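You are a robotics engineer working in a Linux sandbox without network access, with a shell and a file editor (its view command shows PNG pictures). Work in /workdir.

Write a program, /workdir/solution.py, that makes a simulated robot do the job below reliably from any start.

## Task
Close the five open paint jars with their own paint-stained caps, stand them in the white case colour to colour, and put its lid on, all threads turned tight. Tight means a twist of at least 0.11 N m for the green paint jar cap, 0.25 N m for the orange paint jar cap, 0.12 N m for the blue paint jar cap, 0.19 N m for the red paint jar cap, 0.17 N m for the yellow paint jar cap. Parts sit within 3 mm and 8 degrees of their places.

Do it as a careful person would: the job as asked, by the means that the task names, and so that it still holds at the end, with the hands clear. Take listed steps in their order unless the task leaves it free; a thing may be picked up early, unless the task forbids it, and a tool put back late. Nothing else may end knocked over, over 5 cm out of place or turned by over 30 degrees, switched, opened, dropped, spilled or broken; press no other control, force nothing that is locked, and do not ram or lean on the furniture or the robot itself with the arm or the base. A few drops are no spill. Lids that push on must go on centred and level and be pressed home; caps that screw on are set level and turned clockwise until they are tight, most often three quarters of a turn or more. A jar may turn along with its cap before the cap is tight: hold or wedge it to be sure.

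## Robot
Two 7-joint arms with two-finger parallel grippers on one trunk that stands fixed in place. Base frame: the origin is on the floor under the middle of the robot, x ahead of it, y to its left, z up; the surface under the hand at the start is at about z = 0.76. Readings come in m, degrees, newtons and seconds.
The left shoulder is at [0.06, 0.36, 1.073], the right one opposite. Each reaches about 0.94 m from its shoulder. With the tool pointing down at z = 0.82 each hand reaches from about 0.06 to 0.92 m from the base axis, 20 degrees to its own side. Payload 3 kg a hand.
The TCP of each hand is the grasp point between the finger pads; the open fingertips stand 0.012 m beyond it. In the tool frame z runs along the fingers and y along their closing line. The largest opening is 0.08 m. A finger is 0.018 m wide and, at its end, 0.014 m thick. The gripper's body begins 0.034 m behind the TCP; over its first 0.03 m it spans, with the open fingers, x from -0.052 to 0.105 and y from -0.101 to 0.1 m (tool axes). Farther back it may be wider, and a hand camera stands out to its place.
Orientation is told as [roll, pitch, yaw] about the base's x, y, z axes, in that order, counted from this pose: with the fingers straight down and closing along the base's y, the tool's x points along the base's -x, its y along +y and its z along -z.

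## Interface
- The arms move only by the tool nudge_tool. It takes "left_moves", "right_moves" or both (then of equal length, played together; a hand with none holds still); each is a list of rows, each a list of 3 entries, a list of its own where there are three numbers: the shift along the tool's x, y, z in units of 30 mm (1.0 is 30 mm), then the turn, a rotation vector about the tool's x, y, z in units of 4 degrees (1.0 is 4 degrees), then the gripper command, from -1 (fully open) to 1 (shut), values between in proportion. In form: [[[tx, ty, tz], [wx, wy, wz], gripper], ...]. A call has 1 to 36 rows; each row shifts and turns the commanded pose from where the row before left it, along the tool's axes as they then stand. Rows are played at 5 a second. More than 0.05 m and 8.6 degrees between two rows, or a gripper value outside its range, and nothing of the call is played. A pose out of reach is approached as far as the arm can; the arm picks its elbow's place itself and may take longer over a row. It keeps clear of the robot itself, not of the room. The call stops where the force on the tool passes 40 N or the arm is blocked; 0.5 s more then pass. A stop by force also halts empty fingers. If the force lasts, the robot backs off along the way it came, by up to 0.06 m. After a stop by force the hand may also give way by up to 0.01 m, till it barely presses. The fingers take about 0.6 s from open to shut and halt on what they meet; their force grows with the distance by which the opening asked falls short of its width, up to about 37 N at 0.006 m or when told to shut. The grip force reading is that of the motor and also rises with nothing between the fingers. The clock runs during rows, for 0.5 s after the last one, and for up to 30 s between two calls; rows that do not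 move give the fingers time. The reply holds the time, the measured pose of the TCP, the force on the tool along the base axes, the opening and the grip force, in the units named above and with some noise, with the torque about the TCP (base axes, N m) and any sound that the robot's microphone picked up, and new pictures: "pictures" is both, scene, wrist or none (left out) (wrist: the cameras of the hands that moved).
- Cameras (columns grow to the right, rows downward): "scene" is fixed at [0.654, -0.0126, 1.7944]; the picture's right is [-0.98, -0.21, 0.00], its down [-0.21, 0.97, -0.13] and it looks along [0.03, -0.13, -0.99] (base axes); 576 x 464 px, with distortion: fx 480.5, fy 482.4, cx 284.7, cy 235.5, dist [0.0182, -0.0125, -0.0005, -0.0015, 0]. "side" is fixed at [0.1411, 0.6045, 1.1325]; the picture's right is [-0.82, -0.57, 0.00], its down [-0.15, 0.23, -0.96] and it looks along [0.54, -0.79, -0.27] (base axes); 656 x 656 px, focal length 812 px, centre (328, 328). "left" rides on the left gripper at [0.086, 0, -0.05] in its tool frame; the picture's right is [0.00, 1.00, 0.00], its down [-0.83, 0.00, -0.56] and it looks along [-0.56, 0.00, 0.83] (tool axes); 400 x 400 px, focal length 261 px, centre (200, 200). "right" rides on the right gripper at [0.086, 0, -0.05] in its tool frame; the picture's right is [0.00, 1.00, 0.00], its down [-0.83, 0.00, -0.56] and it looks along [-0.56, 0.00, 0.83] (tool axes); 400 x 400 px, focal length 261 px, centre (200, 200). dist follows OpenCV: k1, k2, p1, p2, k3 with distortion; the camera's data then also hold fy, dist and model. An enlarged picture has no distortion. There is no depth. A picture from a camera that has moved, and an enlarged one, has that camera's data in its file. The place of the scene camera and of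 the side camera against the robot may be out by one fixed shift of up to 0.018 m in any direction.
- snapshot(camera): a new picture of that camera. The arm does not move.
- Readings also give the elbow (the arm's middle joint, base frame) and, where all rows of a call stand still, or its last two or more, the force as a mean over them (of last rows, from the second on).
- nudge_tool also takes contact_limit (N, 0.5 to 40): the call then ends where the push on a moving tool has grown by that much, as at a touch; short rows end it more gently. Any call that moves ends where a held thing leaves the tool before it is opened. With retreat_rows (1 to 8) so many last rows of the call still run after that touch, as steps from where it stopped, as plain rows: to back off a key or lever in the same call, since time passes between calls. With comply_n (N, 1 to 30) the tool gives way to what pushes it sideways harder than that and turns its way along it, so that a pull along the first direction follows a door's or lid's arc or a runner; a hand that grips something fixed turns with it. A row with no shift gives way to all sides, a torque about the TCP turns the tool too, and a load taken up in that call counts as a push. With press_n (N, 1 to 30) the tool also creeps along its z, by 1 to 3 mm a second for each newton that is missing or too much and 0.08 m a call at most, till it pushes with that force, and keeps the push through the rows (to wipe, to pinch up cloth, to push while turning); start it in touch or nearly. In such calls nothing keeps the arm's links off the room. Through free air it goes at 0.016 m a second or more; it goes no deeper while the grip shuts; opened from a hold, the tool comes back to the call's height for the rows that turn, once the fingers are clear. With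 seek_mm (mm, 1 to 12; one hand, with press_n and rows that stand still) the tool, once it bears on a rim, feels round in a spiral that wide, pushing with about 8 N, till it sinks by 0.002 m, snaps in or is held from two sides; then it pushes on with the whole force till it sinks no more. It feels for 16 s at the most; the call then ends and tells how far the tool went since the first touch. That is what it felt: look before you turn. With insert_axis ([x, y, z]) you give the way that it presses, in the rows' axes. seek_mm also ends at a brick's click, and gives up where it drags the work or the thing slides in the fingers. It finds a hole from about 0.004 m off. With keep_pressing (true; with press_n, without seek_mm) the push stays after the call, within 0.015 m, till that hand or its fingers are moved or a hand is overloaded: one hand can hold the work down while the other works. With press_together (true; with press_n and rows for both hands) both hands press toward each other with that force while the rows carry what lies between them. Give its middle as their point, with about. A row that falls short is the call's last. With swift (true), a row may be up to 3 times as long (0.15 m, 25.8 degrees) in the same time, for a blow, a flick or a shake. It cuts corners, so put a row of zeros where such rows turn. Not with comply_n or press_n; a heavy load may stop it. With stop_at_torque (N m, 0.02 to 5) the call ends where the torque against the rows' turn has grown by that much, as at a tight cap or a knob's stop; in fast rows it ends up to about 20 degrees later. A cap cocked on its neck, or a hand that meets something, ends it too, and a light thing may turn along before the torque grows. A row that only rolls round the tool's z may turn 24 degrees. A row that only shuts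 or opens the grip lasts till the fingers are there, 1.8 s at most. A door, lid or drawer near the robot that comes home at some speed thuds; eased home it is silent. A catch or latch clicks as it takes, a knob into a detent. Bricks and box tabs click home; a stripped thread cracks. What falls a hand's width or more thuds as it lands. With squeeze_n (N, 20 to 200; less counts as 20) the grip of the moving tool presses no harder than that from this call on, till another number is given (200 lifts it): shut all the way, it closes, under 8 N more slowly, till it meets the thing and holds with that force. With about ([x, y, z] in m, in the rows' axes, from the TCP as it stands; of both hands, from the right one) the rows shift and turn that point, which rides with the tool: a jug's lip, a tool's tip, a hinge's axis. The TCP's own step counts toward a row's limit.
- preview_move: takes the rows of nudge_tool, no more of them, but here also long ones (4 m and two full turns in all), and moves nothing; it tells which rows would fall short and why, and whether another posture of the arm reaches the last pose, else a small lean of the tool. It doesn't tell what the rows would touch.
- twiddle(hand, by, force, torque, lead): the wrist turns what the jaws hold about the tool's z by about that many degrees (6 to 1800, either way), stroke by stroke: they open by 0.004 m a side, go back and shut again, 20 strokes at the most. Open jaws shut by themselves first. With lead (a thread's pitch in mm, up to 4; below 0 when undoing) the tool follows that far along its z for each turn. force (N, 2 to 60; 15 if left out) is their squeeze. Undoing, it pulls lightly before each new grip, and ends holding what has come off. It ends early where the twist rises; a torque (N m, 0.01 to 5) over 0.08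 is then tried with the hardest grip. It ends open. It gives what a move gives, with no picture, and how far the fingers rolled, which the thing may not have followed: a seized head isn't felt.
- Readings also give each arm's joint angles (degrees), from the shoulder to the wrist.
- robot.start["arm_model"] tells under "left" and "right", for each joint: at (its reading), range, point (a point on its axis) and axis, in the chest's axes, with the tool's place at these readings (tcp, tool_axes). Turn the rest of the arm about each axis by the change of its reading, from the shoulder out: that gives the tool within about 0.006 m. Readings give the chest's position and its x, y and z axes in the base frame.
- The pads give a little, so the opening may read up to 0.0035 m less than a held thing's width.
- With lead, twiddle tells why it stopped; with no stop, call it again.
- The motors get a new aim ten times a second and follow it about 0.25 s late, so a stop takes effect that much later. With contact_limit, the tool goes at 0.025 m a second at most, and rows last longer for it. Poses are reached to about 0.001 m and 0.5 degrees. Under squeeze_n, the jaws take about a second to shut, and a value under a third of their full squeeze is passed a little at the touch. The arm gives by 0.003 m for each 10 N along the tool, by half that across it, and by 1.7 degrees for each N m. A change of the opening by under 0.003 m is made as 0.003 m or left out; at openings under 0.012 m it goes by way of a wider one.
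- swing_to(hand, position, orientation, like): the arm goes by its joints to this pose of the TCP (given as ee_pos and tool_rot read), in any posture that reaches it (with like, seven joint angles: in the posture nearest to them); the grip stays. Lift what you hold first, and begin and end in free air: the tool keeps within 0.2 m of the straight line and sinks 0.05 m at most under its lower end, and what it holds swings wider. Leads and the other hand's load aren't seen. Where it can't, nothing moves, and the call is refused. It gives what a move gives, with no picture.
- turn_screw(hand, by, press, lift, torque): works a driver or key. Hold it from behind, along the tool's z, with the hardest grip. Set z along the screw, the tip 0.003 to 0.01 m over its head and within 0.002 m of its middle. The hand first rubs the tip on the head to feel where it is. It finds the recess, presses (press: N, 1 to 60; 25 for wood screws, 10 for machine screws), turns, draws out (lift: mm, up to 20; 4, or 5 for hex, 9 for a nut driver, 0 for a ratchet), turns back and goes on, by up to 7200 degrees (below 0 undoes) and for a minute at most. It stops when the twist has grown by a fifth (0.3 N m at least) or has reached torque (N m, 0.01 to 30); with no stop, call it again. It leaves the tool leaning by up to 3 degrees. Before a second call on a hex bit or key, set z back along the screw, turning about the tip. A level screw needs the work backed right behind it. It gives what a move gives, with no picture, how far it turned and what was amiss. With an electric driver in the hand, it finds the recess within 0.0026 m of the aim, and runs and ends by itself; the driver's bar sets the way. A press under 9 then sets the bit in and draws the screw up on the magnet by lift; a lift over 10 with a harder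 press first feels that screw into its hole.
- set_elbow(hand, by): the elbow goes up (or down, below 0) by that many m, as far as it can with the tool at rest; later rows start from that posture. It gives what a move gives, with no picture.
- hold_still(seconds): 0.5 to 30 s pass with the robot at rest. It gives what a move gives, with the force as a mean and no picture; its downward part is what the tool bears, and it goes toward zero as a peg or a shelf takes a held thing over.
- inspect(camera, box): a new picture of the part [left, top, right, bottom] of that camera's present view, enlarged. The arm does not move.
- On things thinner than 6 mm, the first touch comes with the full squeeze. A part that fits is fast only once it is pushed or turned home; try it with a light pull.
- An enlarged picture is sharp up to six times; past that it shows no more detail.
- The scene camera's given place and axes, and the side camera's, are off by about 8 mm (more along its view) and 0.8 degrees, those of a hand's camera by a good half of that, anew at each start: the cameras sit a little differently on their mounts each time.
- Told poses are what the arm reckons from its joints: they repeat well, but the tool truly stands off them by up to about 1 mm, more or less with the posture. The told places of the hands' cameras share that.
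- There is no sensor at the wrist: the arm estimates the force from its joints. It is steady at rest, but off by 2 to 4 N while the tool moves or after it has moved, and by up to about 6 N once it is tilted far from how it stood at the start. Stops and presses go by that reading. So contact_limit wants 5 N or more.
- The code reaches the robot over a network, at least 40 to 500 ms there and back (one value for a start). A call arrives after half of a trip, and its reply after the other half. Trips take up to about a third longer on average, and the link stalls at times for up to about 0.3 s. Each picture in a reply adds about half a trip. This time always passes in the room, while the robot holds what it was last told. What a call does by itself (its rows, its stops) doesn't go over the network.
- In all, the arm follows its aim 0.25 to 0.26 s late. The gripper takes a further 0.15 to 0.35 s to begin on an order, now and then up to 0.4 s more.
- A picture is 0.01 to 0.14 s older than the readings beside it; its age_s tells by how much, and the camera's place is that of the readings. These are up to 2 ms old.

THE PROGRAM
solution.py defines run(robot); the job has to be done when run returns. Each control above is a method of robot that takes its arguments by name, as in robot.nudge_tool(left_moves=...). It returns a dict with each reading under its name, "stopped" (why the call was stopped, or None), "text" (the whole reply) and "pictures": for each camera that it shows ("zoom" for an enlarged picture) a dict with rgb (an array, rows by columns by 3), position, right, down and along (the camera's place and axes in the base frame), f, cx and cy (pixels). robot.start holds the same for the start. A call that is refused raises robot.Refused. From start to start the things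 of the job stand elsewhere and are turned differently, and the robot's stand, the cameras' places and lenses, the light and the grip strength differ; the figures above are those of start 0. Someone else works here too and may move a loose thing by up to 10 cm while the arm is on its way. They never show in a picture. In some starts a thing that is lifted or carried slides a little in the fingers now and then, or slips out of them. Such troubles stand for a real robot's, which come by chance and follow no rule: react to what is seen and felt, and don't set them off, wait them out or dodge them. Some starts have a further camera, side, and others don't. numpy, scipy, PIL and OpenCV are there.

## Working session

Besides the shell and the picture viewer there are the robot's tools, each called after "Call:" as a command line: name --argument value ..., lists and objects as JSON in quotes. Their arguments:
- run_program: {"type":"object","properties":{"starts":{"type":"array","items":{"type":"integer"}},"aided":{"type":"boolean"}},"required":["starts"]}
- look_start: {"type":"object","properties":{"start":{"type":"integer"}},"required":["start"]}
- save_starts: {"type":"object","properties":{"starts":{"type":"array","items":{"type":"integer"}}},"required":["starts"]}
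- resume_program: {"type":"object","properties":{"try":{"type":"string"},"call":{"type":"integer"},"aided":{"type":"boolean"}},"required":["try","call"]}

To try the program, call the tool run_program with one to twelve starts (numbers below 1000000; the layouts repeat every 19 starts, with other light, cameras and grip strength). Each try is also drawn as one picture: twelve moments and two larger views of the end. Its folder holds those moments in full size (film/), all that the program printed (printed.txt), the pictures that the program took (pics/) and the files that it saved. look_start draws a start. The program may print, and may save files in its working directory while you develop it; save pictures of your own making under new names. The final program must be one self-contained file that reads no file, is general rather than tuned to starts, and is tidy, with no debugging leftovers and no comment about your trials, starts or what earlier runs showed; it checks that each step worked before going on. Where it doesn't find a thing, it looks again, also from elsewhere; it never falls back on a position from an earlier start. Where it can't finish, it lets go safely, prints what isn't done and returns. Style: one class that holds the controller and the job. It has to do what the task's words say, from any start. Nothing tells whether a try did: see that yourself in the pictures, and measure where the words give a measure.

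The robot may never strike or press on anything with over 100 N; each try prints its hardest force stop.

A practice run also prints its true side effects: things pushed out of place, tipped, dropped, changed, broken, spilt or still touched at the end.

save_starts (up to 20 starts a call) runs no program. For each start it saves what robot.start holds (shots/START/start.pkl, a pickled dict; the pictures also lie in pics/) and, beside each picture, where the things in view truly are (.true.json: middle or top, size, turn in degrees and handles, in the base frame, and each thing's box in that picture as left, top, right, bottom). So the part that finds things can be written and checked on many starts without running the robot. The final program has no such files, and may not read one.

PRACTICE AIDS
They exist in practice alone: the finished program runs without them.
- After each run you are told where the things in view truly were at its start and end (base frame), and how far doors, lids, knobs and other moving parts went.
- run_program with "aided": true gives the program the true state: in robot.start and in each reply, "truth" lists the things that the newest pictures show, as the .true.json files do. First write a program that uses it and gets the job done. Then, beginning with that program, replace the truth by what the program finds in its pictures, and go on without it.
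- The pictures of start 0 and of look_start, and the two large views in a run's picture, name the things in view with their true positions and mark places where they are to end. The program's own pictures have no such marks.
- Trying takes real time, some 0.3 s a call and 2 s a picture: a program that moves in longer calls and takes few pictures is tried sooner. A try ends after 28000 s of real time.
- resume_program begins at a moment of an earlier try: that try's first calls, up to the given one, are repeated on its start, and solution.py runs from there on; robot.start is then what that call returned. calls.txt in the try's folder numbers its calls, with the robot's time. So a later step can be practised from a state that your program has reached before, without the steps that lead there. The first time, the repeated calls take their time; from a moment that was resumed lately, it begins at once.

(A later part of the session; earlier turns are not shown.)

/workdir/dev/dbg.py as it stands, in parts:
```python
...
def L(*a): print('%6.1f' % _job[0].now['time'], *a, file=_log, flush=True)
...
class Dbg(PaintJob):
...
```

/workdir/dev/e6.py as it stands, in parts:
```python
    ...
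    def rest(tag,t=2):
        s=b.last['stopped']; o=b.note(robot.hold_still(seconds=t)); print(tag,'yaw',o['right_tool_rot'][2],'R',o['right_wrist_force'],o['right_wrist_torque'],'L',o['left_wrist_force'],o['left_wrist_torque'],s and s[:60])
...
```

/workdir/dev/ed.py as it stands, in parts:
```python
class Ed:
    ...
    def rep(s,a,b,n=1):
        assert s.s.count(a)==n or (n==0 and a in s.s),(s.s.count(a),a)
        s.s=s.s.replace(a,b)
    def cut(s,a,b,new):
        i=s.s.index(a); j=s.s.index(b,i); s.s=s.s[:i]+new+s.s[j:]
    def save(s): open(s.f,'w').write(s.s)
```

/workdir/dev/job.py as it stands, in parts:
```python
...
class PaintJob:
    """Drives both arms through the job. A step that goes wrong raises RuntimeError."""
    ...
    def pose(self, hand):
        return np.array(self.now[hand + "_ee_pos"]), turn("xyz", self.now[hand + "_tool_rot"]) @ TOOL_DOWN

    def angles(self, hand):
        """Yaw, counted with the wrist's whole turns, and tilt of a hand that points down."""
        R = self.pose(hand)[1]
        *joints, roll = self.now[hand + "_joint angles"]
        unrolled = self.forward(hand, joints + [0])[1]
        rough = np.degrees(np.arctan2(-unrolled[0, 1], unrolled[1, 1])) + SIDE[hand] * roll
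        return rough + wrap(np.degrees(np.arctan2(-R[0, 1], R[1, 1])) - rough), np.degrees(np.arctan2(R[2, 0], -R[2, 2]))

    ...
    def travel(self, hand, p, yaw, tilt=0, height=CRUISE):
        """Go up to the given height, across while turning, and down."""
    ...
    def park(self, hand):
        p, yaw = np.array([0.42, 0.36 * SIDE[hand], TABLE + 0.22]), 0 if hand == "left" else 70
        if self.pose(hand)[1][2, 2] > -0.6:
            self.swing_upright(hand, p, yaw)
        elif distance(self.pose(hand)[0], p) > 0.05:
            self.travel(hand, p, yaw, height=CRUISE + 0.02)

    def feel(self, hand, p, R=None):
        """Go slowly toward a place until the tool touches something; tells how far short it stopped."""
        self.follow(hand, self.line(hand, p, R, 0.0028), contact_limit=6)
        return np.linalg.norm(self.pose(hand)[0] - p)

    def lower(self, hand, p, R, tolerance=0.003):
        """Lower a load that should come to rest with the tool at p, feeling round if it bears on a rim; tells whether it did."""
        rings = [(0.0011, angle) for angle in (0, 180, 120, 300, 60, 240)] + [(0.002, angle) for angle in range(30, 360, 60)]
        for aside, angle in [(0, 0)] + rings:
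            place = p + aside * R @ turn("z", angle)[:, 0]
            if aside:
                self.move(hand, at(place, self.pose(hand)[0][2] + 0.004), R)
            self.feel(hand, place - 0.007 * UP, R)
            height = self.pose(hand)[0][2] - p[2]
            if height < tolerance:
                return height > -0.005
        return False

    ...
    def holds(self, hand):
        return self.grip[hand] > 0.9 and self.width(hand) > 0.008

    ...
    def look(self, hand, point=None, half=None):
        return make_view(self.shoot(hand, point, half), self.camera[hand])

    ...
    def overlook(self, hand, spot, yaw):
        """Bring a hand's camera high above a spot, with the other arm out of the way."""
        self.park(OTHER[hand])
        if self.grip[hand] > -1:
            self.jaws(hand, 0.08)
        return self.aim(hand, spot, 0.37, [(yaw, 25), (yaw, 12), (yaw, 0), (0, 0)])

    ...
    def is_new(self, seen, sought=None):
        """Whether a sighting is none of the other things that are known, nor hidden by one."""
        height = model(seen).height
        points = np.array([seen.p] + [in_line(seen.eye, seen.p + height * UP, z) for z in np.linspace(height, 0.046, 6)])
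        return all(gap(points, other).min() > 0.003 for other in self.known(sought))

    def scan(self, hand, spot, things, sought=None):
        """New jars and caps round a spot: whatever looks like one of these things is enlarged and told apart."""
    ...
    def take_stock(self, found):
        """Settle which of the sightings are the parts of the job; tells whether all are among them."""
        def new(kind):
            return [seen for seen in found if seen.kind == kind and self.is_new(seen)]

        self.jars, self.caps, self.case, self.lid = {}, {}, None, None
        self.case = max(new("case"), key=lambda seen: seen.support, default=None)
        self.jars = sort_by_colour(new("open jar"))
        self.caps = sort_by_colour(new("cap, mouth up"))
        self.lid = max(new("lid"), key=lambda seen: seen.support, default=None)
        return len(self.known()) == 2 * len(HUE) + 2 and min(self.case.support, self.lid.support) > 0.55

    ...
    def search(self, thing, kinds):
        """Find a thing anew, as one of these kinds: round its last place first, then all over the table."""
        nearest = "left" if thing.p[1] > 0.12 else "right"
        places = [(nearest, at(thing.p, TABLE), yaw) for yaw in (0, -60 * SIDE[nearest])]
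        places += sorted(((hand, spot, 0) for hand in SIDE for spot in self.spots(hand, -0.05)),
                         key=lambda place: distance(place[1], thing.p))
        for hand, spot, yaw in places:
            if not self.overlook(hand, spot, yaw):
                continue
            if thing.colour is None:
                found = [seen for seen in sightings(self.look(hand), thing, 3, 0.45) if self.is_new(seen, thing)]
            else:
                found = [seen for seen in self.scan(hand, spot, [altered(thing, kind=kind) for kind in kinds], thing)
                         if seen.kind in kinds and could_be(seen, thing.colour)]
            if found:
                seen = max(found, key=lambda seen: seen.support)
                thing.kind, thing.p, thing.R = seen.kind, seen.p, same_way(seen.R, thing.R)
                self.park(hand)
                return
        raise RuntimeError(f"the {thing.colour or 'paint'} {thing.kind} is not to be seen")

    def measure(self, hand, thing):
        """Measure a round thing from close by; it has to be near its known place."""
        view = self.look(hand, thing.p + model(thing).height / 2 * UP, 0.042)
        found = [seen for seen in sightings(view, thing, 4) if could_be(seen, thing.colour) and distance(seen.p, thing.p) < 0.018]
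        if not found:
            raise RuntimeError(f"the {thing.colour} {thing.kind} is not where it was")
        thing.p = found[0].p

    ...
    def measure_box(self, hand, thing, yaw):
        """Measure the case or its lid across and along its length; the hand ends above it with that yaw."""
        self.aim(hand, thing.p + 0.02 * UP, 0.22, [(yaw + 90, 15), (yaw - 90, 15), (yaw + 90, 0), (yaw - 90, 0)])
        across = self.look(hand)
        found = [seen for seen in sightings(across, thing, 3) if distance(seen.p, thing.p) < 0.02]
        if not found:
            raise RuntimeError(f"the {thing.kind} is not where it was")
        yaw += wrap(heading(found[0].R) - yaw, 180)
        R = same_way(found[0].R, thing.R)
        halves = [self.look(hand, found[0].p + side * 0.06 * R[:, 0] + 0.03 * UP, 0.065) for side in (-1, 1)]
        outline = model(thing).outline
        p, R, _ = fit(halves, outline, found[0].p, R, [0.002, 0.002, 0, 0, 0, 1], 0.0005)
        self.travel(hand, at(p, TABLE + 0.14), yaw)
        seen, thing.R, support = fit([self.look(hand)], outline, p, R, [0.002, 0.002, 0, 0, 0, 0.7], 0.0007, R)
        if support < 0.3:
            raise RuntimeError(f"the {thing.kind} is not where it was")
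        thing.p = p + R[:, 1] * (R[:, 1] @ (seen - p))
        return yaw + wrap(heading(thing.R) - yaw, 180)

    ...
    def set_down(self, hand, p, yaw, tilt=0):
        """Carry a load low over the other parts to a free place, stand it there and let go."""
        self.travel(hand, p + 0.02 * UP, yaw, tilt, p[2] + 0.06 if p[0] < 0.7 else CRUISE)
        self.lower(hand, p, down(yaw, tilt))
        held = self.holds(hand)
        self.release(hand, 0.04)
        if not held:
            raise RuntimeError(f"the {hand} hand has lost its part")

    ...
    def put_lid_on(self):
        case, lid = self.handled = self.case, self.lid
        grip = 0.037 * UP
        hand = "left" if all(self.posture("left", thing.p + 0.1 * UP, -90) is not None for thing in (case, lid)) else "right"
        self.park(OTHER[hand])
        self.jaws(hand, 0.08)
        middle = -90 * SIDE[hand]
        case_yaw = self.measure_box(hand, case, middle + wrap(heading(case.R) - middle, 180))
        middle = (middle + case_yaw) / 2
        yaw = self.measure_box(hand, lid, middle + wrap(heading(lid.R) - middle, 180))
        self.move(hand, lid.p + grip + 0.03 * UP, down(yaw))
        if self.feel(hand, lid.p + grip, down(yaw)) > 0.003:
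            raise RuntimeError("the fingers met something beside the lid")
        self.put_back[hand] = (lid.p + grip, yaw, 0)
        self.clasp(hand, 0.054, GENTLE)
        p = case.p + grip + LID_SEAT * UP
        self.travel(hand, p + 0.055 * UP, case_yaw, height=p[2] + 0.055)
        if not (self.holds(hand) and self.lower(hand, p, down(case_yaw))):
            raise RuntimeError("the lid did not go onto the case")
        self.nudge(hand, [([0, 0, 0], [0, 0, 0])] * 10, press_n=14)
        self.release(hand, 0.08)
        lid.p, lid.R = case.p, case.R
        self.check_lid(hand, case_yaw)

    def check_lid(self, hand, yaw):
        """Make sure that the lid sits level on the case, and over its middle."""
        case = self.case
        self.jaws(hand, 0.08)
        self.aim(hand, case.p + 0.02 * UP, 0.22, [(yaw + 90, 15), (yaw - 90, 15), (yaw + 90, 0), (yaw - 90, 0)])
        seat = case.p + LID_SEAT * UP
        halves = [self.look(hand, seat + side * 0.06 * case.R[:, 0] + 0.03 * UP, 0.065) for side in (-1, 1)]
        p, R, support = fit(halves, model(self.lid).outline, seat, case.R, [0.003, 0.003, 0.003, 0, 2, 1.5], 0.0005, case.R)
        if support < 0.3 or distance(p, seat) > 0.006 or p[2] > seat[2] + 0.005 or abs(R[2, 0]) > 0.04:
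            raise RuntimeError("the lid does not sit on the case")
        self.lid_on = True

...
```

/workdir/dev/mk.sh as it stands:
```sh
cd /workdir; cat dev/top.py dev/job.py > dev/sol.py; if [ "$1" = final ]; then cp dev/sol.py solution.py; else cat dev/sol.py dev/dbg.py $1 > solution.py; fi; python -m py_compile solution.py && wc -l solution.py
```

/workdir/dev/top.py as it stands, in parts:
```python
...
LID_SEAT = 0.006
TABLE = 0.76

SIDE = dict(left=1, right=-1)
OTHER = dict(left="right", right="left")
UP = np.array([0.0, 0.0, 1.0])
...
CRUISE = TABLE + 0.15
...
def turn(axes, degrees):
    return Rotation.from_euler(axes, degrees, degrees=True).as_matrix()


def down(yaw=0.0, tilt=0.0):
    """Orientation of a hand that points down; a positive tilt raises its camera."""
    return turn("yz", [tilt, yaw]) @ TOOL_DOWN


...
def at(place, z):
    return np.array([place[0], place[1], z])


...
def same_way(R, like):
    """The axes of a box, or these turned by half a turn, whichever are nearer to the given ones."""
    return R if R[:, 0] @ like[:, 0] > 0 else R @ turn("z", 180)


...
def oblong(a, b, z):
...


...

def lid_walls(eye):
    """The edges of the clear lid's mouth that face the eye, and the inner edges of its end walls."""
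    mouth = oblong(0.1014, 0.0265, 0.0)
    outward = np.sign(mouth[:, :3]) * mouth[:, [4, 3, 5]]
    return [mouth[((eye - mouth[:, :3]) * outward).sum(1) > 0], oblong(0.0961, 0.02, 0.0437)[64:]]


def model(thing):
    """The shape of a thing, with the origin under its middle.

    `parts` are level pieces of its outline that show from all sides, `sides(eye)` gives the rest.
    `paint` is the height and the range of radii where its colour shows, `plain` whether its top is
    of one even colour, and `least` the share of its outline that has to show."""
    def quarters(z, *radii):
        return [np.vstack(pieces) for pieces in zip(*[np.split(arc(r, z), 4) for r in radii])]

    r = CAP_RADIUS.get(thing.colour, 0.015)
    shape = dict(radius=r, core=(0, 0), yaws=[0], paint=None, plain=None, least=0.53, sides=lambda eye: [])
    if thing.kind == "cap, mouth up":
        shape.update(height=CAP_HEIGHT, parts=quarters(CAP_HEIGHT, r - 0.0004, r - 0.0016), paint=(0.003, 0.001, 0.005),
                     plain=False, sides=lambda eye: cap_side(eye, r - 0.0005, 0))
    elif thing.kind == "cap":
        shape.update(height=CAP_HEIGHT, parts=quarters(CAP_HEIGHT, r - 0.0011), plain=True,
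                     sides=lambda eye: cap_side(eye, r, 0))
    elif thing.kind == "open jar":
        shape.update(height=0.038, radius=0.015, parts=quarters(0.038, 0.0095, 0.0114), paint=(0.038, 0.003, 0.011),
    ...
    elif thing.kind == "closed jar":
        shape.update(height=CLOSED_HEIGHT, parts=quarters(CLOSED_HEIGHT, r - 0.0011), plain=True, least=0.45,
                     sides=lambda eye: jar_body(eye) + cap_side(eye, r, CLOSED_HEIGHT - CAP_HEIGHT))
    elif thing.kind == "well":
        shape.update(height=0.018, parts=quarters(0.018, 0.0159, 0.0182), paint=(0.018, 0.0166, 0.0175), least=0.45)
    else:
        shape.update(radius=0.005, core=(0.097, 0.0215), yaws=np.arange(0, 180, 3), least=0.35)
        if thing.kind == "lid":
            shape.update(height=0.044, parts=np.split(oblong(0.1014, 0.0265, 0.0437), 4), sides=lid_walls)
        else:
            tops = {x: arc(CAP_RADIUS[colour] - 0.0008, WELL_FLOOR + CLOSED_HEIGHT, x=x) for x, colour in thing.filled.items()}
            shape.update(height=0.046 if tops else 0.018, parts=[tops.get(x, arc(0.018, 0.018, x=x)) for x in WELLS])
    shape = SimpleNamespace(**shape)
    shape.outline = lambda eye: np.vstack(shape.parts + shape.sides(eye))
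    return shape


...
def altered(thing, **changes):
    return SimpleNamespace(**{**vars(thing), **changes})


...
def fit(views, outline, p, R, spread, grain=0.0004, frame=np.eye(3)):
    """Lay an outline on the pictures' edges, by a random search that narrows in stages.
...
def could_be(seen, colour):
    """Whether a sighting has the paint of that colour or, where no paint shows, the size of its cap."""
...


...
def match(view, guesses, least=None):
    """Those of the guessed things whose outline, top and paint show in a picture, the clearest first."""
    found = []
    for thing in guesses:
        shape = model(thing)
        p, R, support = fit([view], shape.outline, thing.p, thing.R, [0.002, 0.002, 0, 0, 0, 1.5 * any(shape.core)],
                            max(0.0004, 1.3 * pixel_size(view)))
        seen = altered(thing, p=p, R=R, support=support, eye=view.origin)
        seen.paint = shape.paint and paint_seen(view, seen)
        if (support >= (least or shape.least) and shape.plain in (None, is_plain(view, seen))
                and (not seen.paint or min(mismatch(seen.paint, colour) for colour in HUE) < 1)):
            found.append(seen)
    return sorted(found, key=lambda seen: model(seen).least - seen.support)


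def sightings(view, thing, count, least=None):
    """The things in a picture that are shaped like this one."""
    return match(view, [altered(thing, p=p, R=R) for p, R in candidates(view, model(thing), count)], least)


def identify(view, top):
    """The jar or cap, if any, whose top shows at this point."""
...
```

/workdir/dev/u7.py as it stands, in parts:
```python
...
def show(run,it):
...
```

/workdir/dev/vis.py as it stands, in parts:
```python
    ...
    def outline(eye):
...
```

```bash
cd /workdir/dev && python - <<'E'
from ed import Ed
e=Ed('top.py')
e.rep('''def lid_walls(eye):
    """The edges of the clear lid's mouth that face the eye, and the inner edges of its end walls."""
''','''def lid_mouth(eye):
''')
e.rep(", oblong(0.0961, 0.02, 0.0437)[64:]]","]")
e.rep("sides=lid_walls)","sides=lid_mouth,\n                         fine=np.split(oblong(0.0961, 0.02, 0.0437), 4)[2:])")
e.rep("least=0.53, sides=lambda eye: [])","least=0.53, sides=lambda eye: [], fine=[])")
e.rep("""    shape.outline = lambda eye: np.vstack(shape.parts + shape.sides(eye))
""","""    shape.outline = lambda eye: np.vstack(shape.parts + shape.sides(eye))
    shape.close_up = lambda eye: np.vstack([shape.outline(eye)] + shape.fine)
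""")
e.rep("""    `parts` are level pieces of its outline that show from all sides, `sides(eye)` gives the rest.
    `paint` is the height and the range of radii where its colour shows, `plain` whether its top is
    of one even colour, and `least` the share of its outline that has to show.\"\"\"""","""    `parts` are level pieces of its outline that show from all sides, `sides(eye)` gives the rest, and
    `fine` are edges that show only close up. `paint` is the height and the range of radii where its
    colour shows, `plain` whether its top is of one even colour, and `least` the share of its outline
    that has to show.\"\"\"""")
e.save()
e=Ed('job.py')
e.rep("""        outline = model(thing).outline
        p, R, _ = fit(halves, outline, found[0].p, R, [0.002, 0.002, 0, 0, 0, 1], 0.0005)
""","""        p, R, _ = fit(halves, model(thing).close_up, found[0].p, R, [0.006, 0.002, 0, 0, 0, 1], 0.0005, R)
""")
e.rep("fit([self.look(hand)], outline, p, R, [0.002, 0.002, 0, 0, 0, 0.7], 0.0007, R)","fit([self.look(hand)], model(thing).outline, p, R, [0.002, 0.002, 0, 0, 0, 0.7], 0.0007, R)")
e.rep("fit(halves, model(self.lid).outline, seat,","fit(halves, model(self.lid).close_up, seat,")
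e.rep("""    def lower(self, hand, p, R, tolerance=0.003):
        \"\"\"Lower a load that should come to rest with the tool at p, feeling round if it bears on a rim; tells whether it did.\"\"\"
""","""    def lower(self, hand, p, R, tolerance=0.003, stretch=1):
        \"\"\"Lower a load that should come to rest with the tool at p; tells whether it did.

        If it bears on a rim, places round p are tried, `stretch` times as far along the tool's x as across.\"\"\"
""")
e.rep("""place = p + aside * R @ turn("z", angle)[:, 0]""","""place = p + aside * R @ (turn("z", angle)[:, 0] * [stretch, 1, 1])""")
e.rep("self.lower(hand, p, down(case_yaw)))","self.lower(hand, p, down(case_yaw), stretch=2.5))")
e.cut("        for hand, spot, yaw in places:\n","    def measure(self, hand, thing):",'''        found = []
        for hand, spot, yaw in places:
            if not self.overlook(hand, spot, yaw):
                continue
            if thing.colour is None:
                found += [seen for seen in sightings(self.look(hand), thing, 3, 0.45) if self.is_new(seen, thing)]
            else:
                found += [seen for seen in self.scan(hand, spot, [altered(thing, kind=kind) for kind in kinds], thing)
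                          if seen.kind in kinds and could_be(seen, thing.colour)]
            if any(seen.colour or seen.support > SURE for seen in found):
                break
        if not found:
            raise RuntimeError(f"the {thing.colour or 'paint'} {thing.kind} is not to be seen")
        seen = max(found, key=lambda seen: seen.support)
        thing.kind, thing.p, thing.R = seen.kind, seen.p, same_way(seen.R, thing.R)
        for hand in SIDE:
            self.park(hand)

''')
e.rep("min(self.case.support, self.lid.support) > 0.55","min(self.case.support, self.lid.support) > SURE")
e.save()
e=Ed('top.py')
e.rep("TABLE = 0.76\n","TABLE = 0.76\nSURE = 0.55  # share of the outline of the case or the lid that leaves no doubt\n")
e.save()
E
cat ed.py; sh mk.sh; sed -n 222,250p ../runs/022_start75/log.txt | cut -c1-150; grep -h "  load" ../runs/02[12]_*/log.txt | awk -F'[][]' '{split($2,a," "); if (a[1]^2+a[3]^2>2.5) print}' | head -30; grep -c "scan" ../runs/02[12]_*/log.txt | awk -F: '{printf "%s ",$2}'
```

```text
class Ed:
    def __init__(s,f): s.f='/workdir/dev/'+f; s.s=open(s.f).read()
    def rep(s,a,b,n=1):
        assert s.s.count(a)==n or (n==0 and a in s.s),(s.s.count(a),a)
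        s.s=s.s.replace(a,b)
    def cut(s,a,b,new):
        i=s.s.index(a); j=s.s.index(b,i); s.s=s.s[:i]+new+s.s[j:]
    def save(s): open(s.f,'w').write(s.s)
1346 solution.py
 858.6   measure green well [ 0.5643 -0.1506] [-0.8  1.4  0. ]
 858.6   fit measure_aloft moved [0.3 0.1 0.3] turn [ 0.2  0.4 -0. ] sup 0.86
 858.6   load [0.6 0.2 0.1]
 863.4   feel lower<stow<stow_jars right short 7.1 [ 0.5654 -0.1505  0.8041] True
 865.5 READ_CASE call 515
 870.9 STOW call 518 blue closed jar [ 0.6712 -0.1627]
 877.6   measure blue closed jar [ 0.671  -0.1639] [-0.2 -1.2  0. ]
 881.2   feel take<stow<stow_jars right short 0.6 [ 0.6713 -0.1644  0.8002] False
 882.9   clasp right 0.033 0.0316 44.0
 885.5   measure blue well [ 0.5669 -0.1885] [-0.8  1.3  0. ]
 885.5   fit measure_aloft moved [-1.5  0.1  4.9] turn [ 0.2  0.1 -0. ] sup 0.84
 885.5 MISHAP 528 the blue closed jar has slid in the fingers ['stow', 'check_load', 'check_load']
 889.9   feel lower<set_down<clear_h right short 11.2 [ 0.671  -0.1633  0.8042] True
 892.0   feel lower<set_down<clear_h right short 11.3 [ 0.671  -0.1652  0.8043] True
 894.2   feel lower<set_down<clear_h right short 11.2 [ 0.6706 -0.1623  0.8042] True
 896.3   feel lower<set_down<clear_h right short 11.2 [ 0.6699 -0.1639  0.8042] True
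 898.4   feel lower<set_down<clear_h right short 11.2 [ 0.6719 -0.1644  0.8042] True
 900.5   feel lower<set_down<clear_h right short 11.5 [ 0.67   -0.1642  0.8045] True
 902.6   feel lower<set_down<clear_h right short 11.4 [ 0.6723 -0.1636  0.8044] True
 904.6   feel lower<set_down<clear_h right short 11.4 [ 0.6698 -0.1654  0.8044] True
 906.7   feel lower<set_down<clear_h right short 11.1 [ 0.6694 -0.1641  0.8041] True
 909.0   feel lower<set_down<clear_h right short 11.4 [ 0.6697 -0.1622  0.8044] True
 911.2   feel lower<set_down<clear_h right short 11.3 [ 0.6723 -0.1619  0.8043] True
 913.4   feel lower<set_down<clear_h right short 11.4 [ 0.6729 -0.1642  0.8044] True
 915.5   feel lower<set_down<clear_h right short 11.3 [ 0.6727 -0.1655  0.8043] True
 923.1 SEARCH call 558  case [ 0.5628 -0.1139] ['case']
 932.9 READ_CASE call 564
 936.5 SEARCH call 567 blue closed jar [ 0.671  -0.1639] ['closed jar']
 939.9   scan right [ 0.671  -0.1639] zooms 1 [('closed j', [0.675, -0.167], 0.62, None)]
1028.0   load [-1.9 -0.1  0.3]
 161.6   load [ 2.2 -0.4 -2.3]
 316.4   load [-1.9 -0.2 -0.6]
 571.1   load [-1.7 -0.  -0.4]
 692.4   load [ 2.1 -0.2 -2.2]
 803.1   load [-1.6 -0.2 -0.6]
 838.7   load [-1.8  0.   0.3]
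 866.3   load [1.6 0.  0.2]
 824.6   load [ 1.7 -0.   0.1]
 797.8   load [1.6 0.2 0.1]
 144.3   load [ 1.9  0.1 -0.4]
 866.2   load [ 1.6  0.2 -0. ]
1046.0   load [2.4 0.1 0.1]
4 6 13 8 4 4 6 4 4 10 6 4 6 4 6 6 4 5 
```

```bash
cd /workdir/dev && python - <<'E'
from ed import Ed
e=Ed('job.py')
e.rep("""        self.lower(hand, p, down(yaw, tilt))
        held""","""        self.feel(hand, p - 0.006 * UP, down(yaw, tilt))
        held""")
e.save()
E
cat > drop.py <<'E'

# ---- practice harness: lets go of parts in mid-carry
_count = {}
def _slip(s, hand):
    L('HARNESS slip', hand, s.pose(hand)[0])
    for g in (-0.3, 1.0):
        s.now = s.robot.nudge_tool(**{hand + '_moves': [[[0, 0, 0], [0, 0, 0], g]]})
def _travel(s, hand, p, yaw, tilt=0, height=CRUISE):
    fs = [f.function for f in _insp.stack(0)[1:5] if f.function != 'w']
    key = next((k for k in ('turn_over', 'screw_on', 'tighten', 'stow', 'put_lid_on') if k in fs[:2]), None)
    if key and s.holds(hand):
        key += hand[0]
        _count[key] = _count.get(key, 0) + 1
        if (key, _count[key]) in _plan(s):
            a = s.pose(hand)[0]
            PaintJob.travel(s, hand, at(a + (p - a) * 0.6, max(height, a[2])), s.angles(hand)[0], s.angles(hand)[1], height)
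            _slip(s, hand)
    PaintJob.travel(s, hand, p, yaw, tilt, height)
def _plan(s):
    k = int(abs(s.robot.start['right_ee_pos'][0]) * 1e4) % 2
    return [[('turn_overr', 1), ('turn_overl', 2), ('screw_onr', 3), ('stowr', 3), ('put_lid_onl', 1)],
            [('turn_overr', 2), ('screw_onr', 1), ('tightenr', 5), ('put_lid_onl', 1)]][k]
Dbg.travel = _travel
E
sh mk.sh dev/drop.py
```

```text
1369 solution.py
```

Call:
run_program --starts '[82,77,79,81,83,86]' --aided true

```text
start 82: the program ran to its end; ended at 1172 s after 753 calls; force stops 0; side effects: none; picture: runs/023_start82/film.png
truly, at the start (base frame, m): paint case middle [0.503, -0.165, 0.769], turned -70.0 degrees; red paint jar middle [0.615, -0.136, 0.779], turned -90.0 degrees; orange paint jar middle [0.615, -0.272, 0.779], turned -90.0 degrees; yellow paint jar middle [0.615, -0.068, 0.779], turned -90.0 degrees; green paint jar middle [0.615, 0.0, 0.779], turned -90.0 degrees; blue paint jar middle [0.615, -0.204, 0.779], turned -90.0 degrees; paint case lid middle [0.551, 0.06, 0.782], turned -87.0 degrees; red paint jar cap middle [0.808, -0.402, 0.766], turned -90.0 degrees; orange paint jar cap middle [0.834, -0.352, 0.766], turned -90.0 degrees; yellow paint jar cap middle [0.808, -0.335, 0.766], turned -90.0 degrees; green paint jar cap middle [0.838, -0.383, 0.766], turned -90.0 degrees; blue paint jar cap middle [0.865, -0.364, 0.766], turned -90.0 degrees; sponge middle [0.56, 0.24, 0.776]; wooden plaque middle [0.68, 0.245, 0.766], turned -86.0 degrees; mixing cup middle [0.81, 0.19, 0.776], turned -90.0 degrees; mixing cup middle [0.805, 0.265, 0.776], turned -90.0 degrees
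truly, at the end (base frame, m): paint case middle [0.503, -0.164, 0.769], turned -70.0 degrees; red paint jar middle [0.477, -0.093, 0.783], turned 136.0 degrees; orange paint jar middle [0.49, -0.128, 0.783], turned 129.0 degrees; yellow paint jar middle [0.502, -0.164, 0.783], turned 123.0 degrees; green paint jar middle [0.516, -0.201, 0.783], turned 129.0 degrees; blue paint jar middle [0.615, -0.204, 0.779], turned -90.0 degrees; paint case lid middle [0.548, 0.061, 0.782], turned -88.0 degrees; red paint jar cap middle [0.477, -0.093, 0.799], turned 114.0 degrees; orange paint jar cap middle [0.49, -0.128, 0.799], turned 134.0 degrees; yellow paint jar cap middle [0.502, -0.164, 0.799], turned 45.0 degrees; green paint jar cap middle [0.516, -0.201, 0.799], turned -5.0 degrees; blue paint jar cap middle [0.615, -0.101, 0.766], turned 91.0 degrees; sanding block middle [0.565, 0.42, 0.775], turned -96.0 degrees; sponge middle [0.56, 0.24, 0.776]; glue gun trigger middle [0.651, -0.432, 0.78], slid to -0.0 (shut 0.0, open 0.014); glue gun middle [0.666, -0.416, 0.782], turned 7.0 degrees
truly, parts that move: glue gun trigger slides from 0 (shut) to 14 (open) mm: -0 at the start, -0 to -0 on the way, -0 at the end; glue gun stand turns from 0 (shut) to 80 (open) degrees: 0 at the start, 0 to 0 on the way, 0 at the end; steel box lid turns from 0 (shut) to 105 (open) degrees: -0 at the start, -0 to -0 on the way, -0 at the end
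SOUND 89.6 heard: thud
105 s: the red cap has left the fingers
SOUND 335.9 heard: thud
345 s: the left hand has lost its part
576 s: the blue cap has left the fingers
728 s: the blue cap, mouth up is not where it was
764 s: the blue cap, mouth up is not where it was
802 s: the blue cap, mouth up is not where it was
844 s: the blue cap, mouth up is not where it was
1093 s: the yellow closed jar has left the fingers
Not done: the blue jar is not closed tight; the blue jar is not in the case; the lid is not on.

start 77: the program ran to its end; ended at 1696 s after 1027 calls; force stops 0; side effects: none; picture: runs/023_start77/film.png
truly, at the start (base frame, m): paint case middle [0.456, -0.066, 0.769], turned -90.0 degrees; red paint jar middle [0.565, -0.036, 0.779], turned -90.0 degrees; orange paint jar middle [0.565, -0.172, 0.779], turned -90.0 degrees; yellow paint jar middle [0.565, 0.032, 0.779], turned -90.0 degrees; green paint jar middle [0.565, 0.1, 0.779], turned -90.0 degrees; blue paint jar middle [0.567, -0.097, 0.779], turned -89.0 degrees; paint case lid middle [0.469, 0.17, 0.782], turned -93.0 degrees; red paint jar cap middle [0.758, -0.302, 0.766], turned -90.0 degrees; orange paint jar cap middle [0.784, -0.252, 0.766], turned -90.0 degrees; yellow paint jar cap middle [0.758, -0.235, 0.766], turned -90.0 degrees; green paint jar cap middle [0.788, -0.283, 0.766], turned -90.0 degrees; blue paint jar cap middle [0.819, -0.252, 0.766], turned -89.0 degrees; glue gun middle [0.616, -0.316, 0.782], turned 7.0 degrees; glue gun trigger middle [0.601, -0.332, 0.78], slid to -0.0 (shut 0.0, open 0.014); glue gun stand middle [0.68, -0.335, 0.79], turned to 0.0 degrees (shut 0.0, open 80.0); clay saucer middle [0.701, -0.356, 0.767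], turned -90.0 degrees
truly, at the end (base frame, m): paint case middle [0.456, -0.058, 0.769], turned -90.0 degrees; red paint jar middle [0.455, -0.02, 0.783], turned 34.0 degrees; orange paint jar middle [0.523, -0.07, 0.775], turned 16.0 degrees; yellow paint jar middle [0.45, 0.016, 0.787], turned -89.0 degrees; green paint jar middle [0.456, -0.096, 0.783], turned 50.0 degrees; blue paint jar middle [0.456, -0.136, 0.783], turned 49.0 degrees; paint case lid middle [0.469, 0.17, 0.782], turned -93.0 degrees; red paint jar cap middle [0.455, -0.02, 0.799], turned -99.0 degrees; orange paint jar cap middle [0.519, -0.054, 0.775], turned 16.0 degrees; yellow paint jar cap middle [0.439, 0.013, 0.8], turned 57.0 degrees; green paint jar cap middle [0.456, -0.096, 0.799], turned -46.0 degrees; blue paint jar cap middle [0.456, -0.136, 0.799], turned -34.0 degrees; sponge middle [0.51, 0.34, 0.776]; glue gun middle [0.616, -0.316, 0.782], turned 7.0 degrees; glue gun trigger middle [0.601, -0.332, 0.78], slid to -0.0 (shut 0.0, open 0.014); sanding block middle [0.515, 0.52, 0.775], turned -96.0 degrees
truly, parts that move: glue gun trigger slides from 0 (shut) to 14 (open) mm: -0 at the start, -0 to -0 on the way, -0 at the end; glue gun stand turns from 0 (shut) to 80 (open) degrees: 0 at the start, 0 to 0 on the way, 0 at the end; rear axle turns from 0 (shut) to 360 (open) degrees: 0 at the start, 0 to 0 on the way, 0 at the end; steel box lid turns from 0 (shut) to 105 (open) degrees: -0 at the start, -0 to -0 on the way, -0 at the end
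160 s: the yellow cap has left the fingers
SOUND 231.6 heard: thud
247 s: the green cap has left the fingers
713 s: the yellow closed jar has left the fingers
784 s: the yellow closed jar is not to be seen
795 s: the yellow closed jar is not where it was
864 s: the yellow closed jar is not to be seen
876 s: the yellow closed jar is not where it was
947 s: the yellow closed jar is not to be seen
959 s: the yellow closed jar is not where it was
1027 s: the yellow closed jar is not to be seen
1360 s: the orange well is not where it was
1412 s: the orange well is not where it was
1460 s: the right hand was stopped: stopped in row 6 (right hand): the held thing left the tool; the commanded pose is now the measured one
1523 s: the orange closed jar is not to be seen
1530 s: the orange closed jar is not where it was
1579 s: the orange closed jar is not to be seen
Not done: the yellow jar is not closed tight; the orange jar is not in the case; the yellow jar is not in the case; the lid is not on.

start 79: the program ran to its end; ended at 1370 s after 862 calls; force stops 0; side effects: none; picture: runs/023_start79/film.png
truly, at the start (base frame, m): paint case middle [0.47, -0.033, 0.769], turned -83.0 degrees; red paint jar middle [0.565, 0.014, 0.779], turned -90.0 degrees; orange paint jar middle [0.565, -0.122, 0.779], turned -90.0 degrees; yellow paint jar middle [0.565, 0.082, 0.779], turned -90.0 degrees; green paint jar middle [0.565, 0.15, 0.779], turned -90.0 degrees; blue paint jar middle [0.567, -0.074, 0.779], turned -84.0 degrees; paint case lid middle [0.46, 0.206, 0.782], turned -61.0 degrees; red paint jar cap middle [0.758, -0.252, 0.766], turned -90.0 degrees; orange paint jar cap middle [0.784, -0.202, 0.766], turned -90.0 degrees; yellow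 paint jar cap middle [0.758, -0.185, 0.766], turned -90.0 degrees; green paint jar cap middle [0.788, -0.233, 0.766], turned -90.0 degrees; blue paint jar cap middle [0.833, -0.206, 0.766], turned -84.0 degrees; glue gun middle [0.616, -0.266, 0.782], turned 7.0 degrees; glue gun trigger middle [0.601, -0.282, 0.78], slid to -0.0 (shut 0.0, open 0.014); glue gun stand middle [0.68, -0.285, 0.79], turned to 0.0 degrees (shut 0.0, open 80.0); clay saucer middle [0.701, -0.306, 0.767], turned -90.0 degrees
truly, at the end (base frame, m): paint case middle [0.47, -0.033, 0.769], turned -83.0 degrees; red paint jar middle [0.568, 0.017, 0.779], turned 38.0 degrees; orange paint jar middle [0.46, -0.066, 0.797], turned -95.0 degrees; yellow paint jar middle [0.567, 0.079, 0.779], turned 33.0 degrees; green paint jar middle [0.566, 0.15, 0.779], turned 29.0 degrees; blue paint jar middle [0.568, -0.073, 0.779], turned 53.0 degrees; paint case lid middle [0.46, 0.206, 0.782], turned -61.0 degrees; red paint jar cap middle [0.568, 0.017, 0.795], turned -95.0 degrees; orange paint jar cap middle [0.46, -0.066, 0.814], turned -131.0 degrees; yellow paint jar cap middle [0.567, 0.079, 0.795], turned 25.0 degrees; green paint jar cap middle [0.566, 0.15, 0.795], turned -95.0 degrees; blue paint jar cap middle [0.568, -0.073, 0.795], turned -95.0 degrees; sponge middle [0.51, 0.39, 0.776]; glue gun middle [0.616, -0.266, 0.782], turned 7.0 degrees; rear axle middle [0.558, -0.477, 0.772], turned to 0.0 degrees (shut 0.0, open 360.0); glue gun trigger middle [0.601, -0.282, 0.78], slid to -0.0 (shut 0.0, open 0.014)
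truly, parts that move: glue gun trigger slides from 0 (shut) to 14 (open) mm: -0 at the start, -0 to -0 on the way, -0 at the end; glue gun stand turns from 0 (shut) to 80 (open) degrees: 0 at the start, 0 to 0 on the way, 0 at the end; rear axle turns from 0 (shut) to 360 (open) degrees: 0 at the start, 0 to 0 on the way, 0 at the end; steel box lid turns from 0 (shut) to 105 (open) degrees: -0 at the start, -0 to -0 on the way, -0 at the end
166 s: the yellow cap has left the fingers
SOUND 248.1 heard: thud
266 s: the blue cap has left the fingers
705 s: the orange closed jar has left the fingers
764 s: the orange closed jar is not to be seen
773 s: the orange closed jar is not where it was
838 s: the orange closed jar is not to be seen
846 s: the orange closed jar is not where it was
911 s: the orange closed jar is not to be seen
921 s: the orange closed jar is not where it was
985 s: the orange closed jar is not to be seen
995 s: the orange closed jar is not where it was
1054 s: the orange closed jar is not to be seen
1306 s: the colours of the wells are not clear
1323 s: the colours of the wells are not clear
1327 s: the colours of the wells are not clear
1345 s: the colours of the wells are not clear
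1348 s: the colours of the wells are not clear
1366 s: the colours of the wells are not clear
Not done: the orange jar is not closed tight; the red jar is not in the case; the orange jar is not in the case; the yellow jar is not in the case; the green jar is not in the case; the blue jar is not in the case; the lid is not on.

start 81: the program ran to its end; ended at 1469 s after 1027 calls; force stops 0; side effects: none; picture: runs/023_start81/film.png
truly, at the start (base frame, m): paint case middle [0.552, -0.063, 0.769], turned -87.0 degrees; red paint jar middle [0.615, -0.036, 0.779], turned -90.0 degrees; orange paint jar middle [0.615, -0.172, 0.779], turned -90.0 degrees; yellow paint jar middle [0.615, 0.032, 0.779], turned -90.0 degrees; green paint jar middle [0.615, 0.1, 0.779], turned -90.0 degrees; blue paint jar middle [0.626, -0.116, 0.779], turned -86.0 degrees; paint case lid middle [0.575, 0.168, 0.782], turned 178.0 degrees; red paint jar cap middle [0.808, -0.302, 0.766], turned -90.0 degrees; orange paint jar cap middle [0.834, -0.252, 0.766], turned -90.0 degrees; yellow paint jar cap middle [0.808, -0.235, 0.766], turned -90.0 degrees; green paint jar cap middle [0.838, -0.283, 0.766], turned -90.0 degrees; blue paint jar cap middle [0.887, -0.257, 0.766], turned -86.0 degrees; glue gun trigger middle [0.651, -0.332, 0.78], slid to -0.0 (shut 0.0, open 0.014); glue gun middle [0.666, -0.316, 0.782], turned 7.0 degrees; glue gun stand middle [0.73, -0.335, 0.79], turned to 0.0 degrees (shut 0.0, open 80.0); clay saucer middle [0.751, -0.356, 0.767], turned -90.0 degrees
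truly, at the end (base frame, m): paint case middle [0.552, -0.063, 0.769], turned -87.0 degrees; red paint jar middle [0.548, 0.013, 0.783], turned 97.0 degrees; orange paint jar middle [0.55, -0.025, 0.783], turned 134.0 degrees; yellow paint jar middle [0.615, 0.032, 0.779], turned -90.0 degrees; green paint jar middle [0.554, -0.101, 0.783], turned 43.0 degrees; blue paint jar middle [0.555, -0.14, 0.783], turned 96.0 degrees; paint case lid middle [0.575, 0.168, 0.782], turned 178.0 degrees; red paint jar cap middle [0.548, 0.013, 0.799], turned -59.0 degrees; orange paint jar cap middle [0.55, -0.025, 0.799], turned 13.0 degrees; yellow paint jar cap middle [0.481, 0.004, 0.766], turned 56.0 degrees; green paint jar cap middle [0.554, -0.101, 0.799], turned -50.0 degrees; blue paint jar cap middle [0.555, -0.14, 0.799], turned 9.0 degrees; sponge middle [0.56, 0.34, 0.776]; sanding block middle [0.565, 0.52, 0.775], turned -96.0 degrees; glue gun middle [0.666, -0.316, 0.782], turned 7.0 degrees; glue gun trigger middle [0.651, -0.332, 0.78], slid to -0.0 (shut 0.0, open 0.014)
truly, parts that move: glue gun trigger slides from 0 (shut) to 14 (open) mm: -0 at the start, -0 to -0 on the way, -0 at the end; glue gun stand turns from 0 (shut) to 80 (open) degrees: 0 at the start, 0 to 0 on the way, 0 at the end; rear axle turns from 0 (shut) to 360 (open) degrees: 0 at the start, 0 to 0 on the way, 0 at the end; steel box lid turns from 0 (shut) to 105 (open) degrees: -0 at the start, -0 to -0 on the way, -0 at the end
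208 s: the yellow cap has left the fingers
276 s: the yellow cap is not to be seen
SOUND 310.0 heard: thud
328 s: the red cap has left the fingers
752 s: the orange closed jar has left the fingers
848 s: the yellow cap is not where it was
903 s: the yellow cap is not to be seen
921 s: the yellow cap is not where it was
973 s: the yellow cap is not to be seen
991 s: the yellow cap is not where it was
1045 s: the yellow cap is not to be seen
1064 s: the yellow cap is not where it was
1113 s: the yellow cap is not to be seen
1309 s: the red jar did not go into its well
Not done: the yellow jar is not closed tight; the yellow jar is not in the case; the lid is not on.

start 83: the program ran to its end; ended at 1668 s after 1240 calls; force stops 0; side effects: none; picture: runs/023_start83/film.png
truly, at the start (base frame, m): paint case middle [0.465, -0.12, 0.769], turned -76.0 degrees; red paint jar middle [0.565, -0.086, 0.779], turned -90.0 degrees; orange paint jar middle [0.565, -0.222, 0.779], turned -90.0 degrees; yellow paint jar middle [0.565, -0.018, 0.779], turned -90.0 degrees; green paint jar middle [0.565, 0.05, 0.779], turned -90.0 degrees; blue paint jar middle [0.565, -0.154, 0.779], turned -90.0 degrees; paint case lid middle [0.473, 0.114, 0.782], turned -92.0 degrees; red paint jar cap middle [0.758, -0.352, 0.766], turned -90.0 degrees; orange paint jar cap middle [0.784, -0.302, 0.766], turned -90.0 degrees; yellow paint jar cap middle [0.758, -0.285, 0.766], turned -90.0 degrees; green paint jar cap middle [0.788, -0.333, 0.766], turned -90.0 degrees; blue paint jar cap middle [0.815, -0.314, 0.766], turned -90.0 degrees; sponge middle [0.51, 0.29, 0.776]; wooden plaque middle [0.63, 0.295, 0.766], turned -86.0 degrees; mixing cup middle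 [0.76, 0.24, 0.776], turned -90.0 degrees; glue gun trigger middle [0.601, -0.382, 0.78], slid to -0.0 (shut 0.0, open 0.014)
truly, at the end (base frame, m): paint case middle [0.465, -0.12, 0.769], turned -76.0 degrees; red paint jar middle [0.447, -0.046, 0.783], turned 62.0 degrees; orange paint jar middle [0.565, -0.222, 0.779], turned -90.0 degrees; yellow paint jar middle [0.466, -0.119, 0.783], turned 66.0 degrees; green paint jar middle [0.475, -0.157, 0.783], turned 131.0 degrees; blue paint jar middle [0.565, -0.154, 0.779], turned -90.0 degrees; paint case lid middle [0.473, 0.114, 0.782], turned -92.0 degrees; red paint jar cap middle [0.447, -0.046, 0.799], turned -17.0 degrees; orange paint jar cap middle [0.575, -0.055, 0.775], turned 117.0 degrees; yellow paint jar cap middle [0.466, -0.119, 0.799], turned -50.0 degrees; green paint jar cap middle [0.475, -0.157, 0.799], turned -10.0 degrees; blue paint jar cap middle [0.401, 0.05, 0.766], turned 56.0 degrees; sponge middle [0.51, 0.29, 0.776]; sanding block middle [0.515, 0.47, 0.775], turned -96.0 degrees; glue gun middle [0.616, -0.366, 0.782], turned 7.0 degrees; glue gun trigger middle [0.601, -0.382, 0.78], slid to -0.0 (shut 0.0, open 0.014)
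truly, parts that move: glue gun trigger slides from 0 (shut) to 14 (open) mm: -0 at the start, -0 to -0 on the way, -0 at the end; glue gun stand turns from 0 (shut) to 80 (open) degrees: 0 at the start, 0 to 0 on the way, 0 at the end; steel box lid turns from 0 (shut) to 105 (open) degrees: -0 at the start, -0 to -0 on the way, -0 at the end
SOUND 92.0 heard: thud
108 s: the orange cap has left the fingers
173 s: the orange cap, mouth up is not to be seen
SOUND 378.7 heard: thud
387 s: the left hand has lost its part
418 s: the orange cap is not where it was
474 s: the orange cap, mouth up is not to be seen
494 s: the orange cap is not where it was
550 s: the orange cap, mouth up is not to be seen
570 s: the orange cap is not where it was
624 s: the orange cap, mouth up is not to be seen
644 s: the orange cap is not where it was
698 s: the orange cap, mouth up is not to be seen
718 s: the orange cap is not where it was
769 s: the orange cap, mouth up is not to be seen
787 s: the orange cap is not where it was
840 s: the orange cap, mouth up is not to be seen
859 s: the orange cap is not where it was
918 s: the orange cap, mouth up is not to be seen
937 s: the orange cap is not where it was
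992 s: the orange cap, mouth up is not to be seen
1226 s: the red cap has left the fingers
1294 s: the red cap, mouth up is not where it was
1331 s: the red cap, mouth up is not where it was
1371 s: the red cap, mouth up is not where it was
1612 s: the green closed jar has left the fingers
Not done: the orange jar is not closed tight; the blue jar is not closed tight; the orange jar is not in the case; the blue jar is not in the case; the lid is not on.

start 86: the program ran to its end; ended at 2490 s after 1770 calls; force stops 0; side effects: none; picture: runs/023_start86/film.png
truly, at the start (base frame, m): paint case middle [0.471, -0.098, 0.769], turned -101.0 degrees; red paint jar middle [0.565, -0.036, 0.779], turned -90.0 degrees; orange paint jar middle [0.565, -0.172, 0.779], turned -90.0 degrees; yellow paint jar middle [0.565, 0.032, 0.779], turned -90.0 degrees; green paint jar middle [0.565, 0.1, 0.779], turned -90.0 degrees; blue paint jar middle [0.565, -0.104, 0.779], turned -90.0 degrees; paint case lid middle [0.491, 0.162, 0.782], turned -80.0 degrees; red paint jar cap middle [0.758, -0.302, 0.766], turned -90.0 degrees; orange paint jar cap middle [0.784, -0.252, 0.766], turned -90.0 degrees; yellow paint jar cap middle [0.758, -0.235, 0.766], turned -90.0 degrees; green paint jar cap middle [0.788, -0.283, 0.766], turned -90.0 degrees; blue paint jar cap middle [0.815, -0.264, 0.766], turned -90.0 degrees; glue gun stand middle [0.68, -0.335, 0.79], turned to 0.0 degrees (shut 0.0, open 80.0); glue gun trigger middle [0.601, -0.332, 0.78], slid to -0.0 (shut 0.0, open 0.014); glue gun middle [0.617, -0.316, 0.782], turned 7.0 degrees; clay saucer middle [0.701, -0.355, 0.767], turned -90.0 degrees
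truly, at the end (base frame, m): paint case middle [0.472, -0.097, 0.769], turned -101.0 degrees; red paint jar middle [0.565, -0.036, 0.779], turned -90.0 degrees; orange paint jar middle [0.514, -0.106, 0.779], turned 41.0 degrees; yellow paint jar middle [0.567, 0.033, 0.779], turned 51.0 degrees; green paint jar middle [0.566, 0.102, 0.779], turned -90.0 degrees; blue paint jar middle [0.565, -0.104, 0.779], turned -90.0 degrees; paint case lid middle [0.491, 0.162, 0.782], turned -80.0 degrees; red paint jar cap middle [0.415, -0.03, 0.766], turned 73.0 degrees; orange paint jar cap middle [0.514, -0.106, 0.795], turned 60.0 degrees; yellow paint jar cap middle [0.567, 0.033, 0.795], turned -62.0 degrees; green paint jar cap middle [0.36, 0.025, 0.766], turned 90.0 degrees; blue paint jar cap middle [0.473, -0.075, 0.784], turned 45.0 degrees; sponge middle [0.51, 0.34, 0.776]; glue gun middle [0.617, -0.316, 0.782], turned 7.0 degrees; glue gun trigger middle [0.601, -0.332, 0.78], slid to -0.0 (shut 0.0, open 0.014); sanding block middle [0.515, 0.52, 0.775], turned -96.0 degrees
truly, parts that move: glue gun stand turns from 0 (shut) to 80 (open) degrees: 0 at the start, 0 to 0 on the way, 0 at the end; glue gun trigger slides from 0 (shut) to 14 (open) mm: -0 at the start, -0 to -0 on the way, -0 at the end; rear axle turns from 0 (shut) to 360 (open) degrees: 0 at the start, 0 to 0 on the way, 0 at the end; steel box lid turns from 0 (shut) to 105 (open) degrees: -0 at the start, -0 to -0 on the way, -0 at the end
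SOUND 123.0 heard: thud
139 s: the orange cap has left the fingers
SOUND 439.0 heard: thud
448 s: the left hand has lost its part
662 s: the blue cap has left the fingers
738 s: the blue cap is not to be seen
863 s: the green cap did not go onto its jar
922 s: the blue cap is not where it was
986 s: the blue cap is not to be seen
1004 s: the blue cap is not where it was
1069 s: the blue cap is not to be seen
1089 s: the blue cap is not where it was
1155 s: the blue cap is not to be seen
1175 s: the blue cap is not where it was
1239 s: the blue cap is not to be seen
1258 s: the blue cap is not where it was
1322 s: the blue cap is not to be seen
1344 s: the blue cap is not where it was
1405 s: the blue cap is not to be seen
1424 s: the blue cap is not where it was
1483 s: the blue cap is not to be seen
1502 s: the blue cap is not where it was
1566 s: the blue cap is not to be seen
1586 s: the blue cap is not where it was
1647 s: the blue cap is not to be seen
1666 s: the blue cap is not where it was
1726 s: the blue cap is not to be seen
1745 s: the blue cap is not where it was
1806 s: the blue cap is not to be seen
1825 s: the blue cap is not where it was
1889 s: the blue cap is not to be seen
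1944 s: the orange jar did not go into its well
2024 s: the orange jar did not go into its well
2080 s: the orange closed jar has left the fingers
2124 s: the fingers met something beside the orange closed jar
2185 s: the yellow jar did not go into its well
2272 s: the yellow jar did not go into its well
2359 s: the yellow jar did not go into its well
2448 s: the yellow jar did not go into its well
Not done: the red jar is not closed tight; the green jar is not closed tight; the blue jar is not closed tight; the red jar is not in the case; the orange jar is not in the case; the yellow jar is not in the case; the green jar is not in the case; the blue jar is not in the case; the lid is not on.
```

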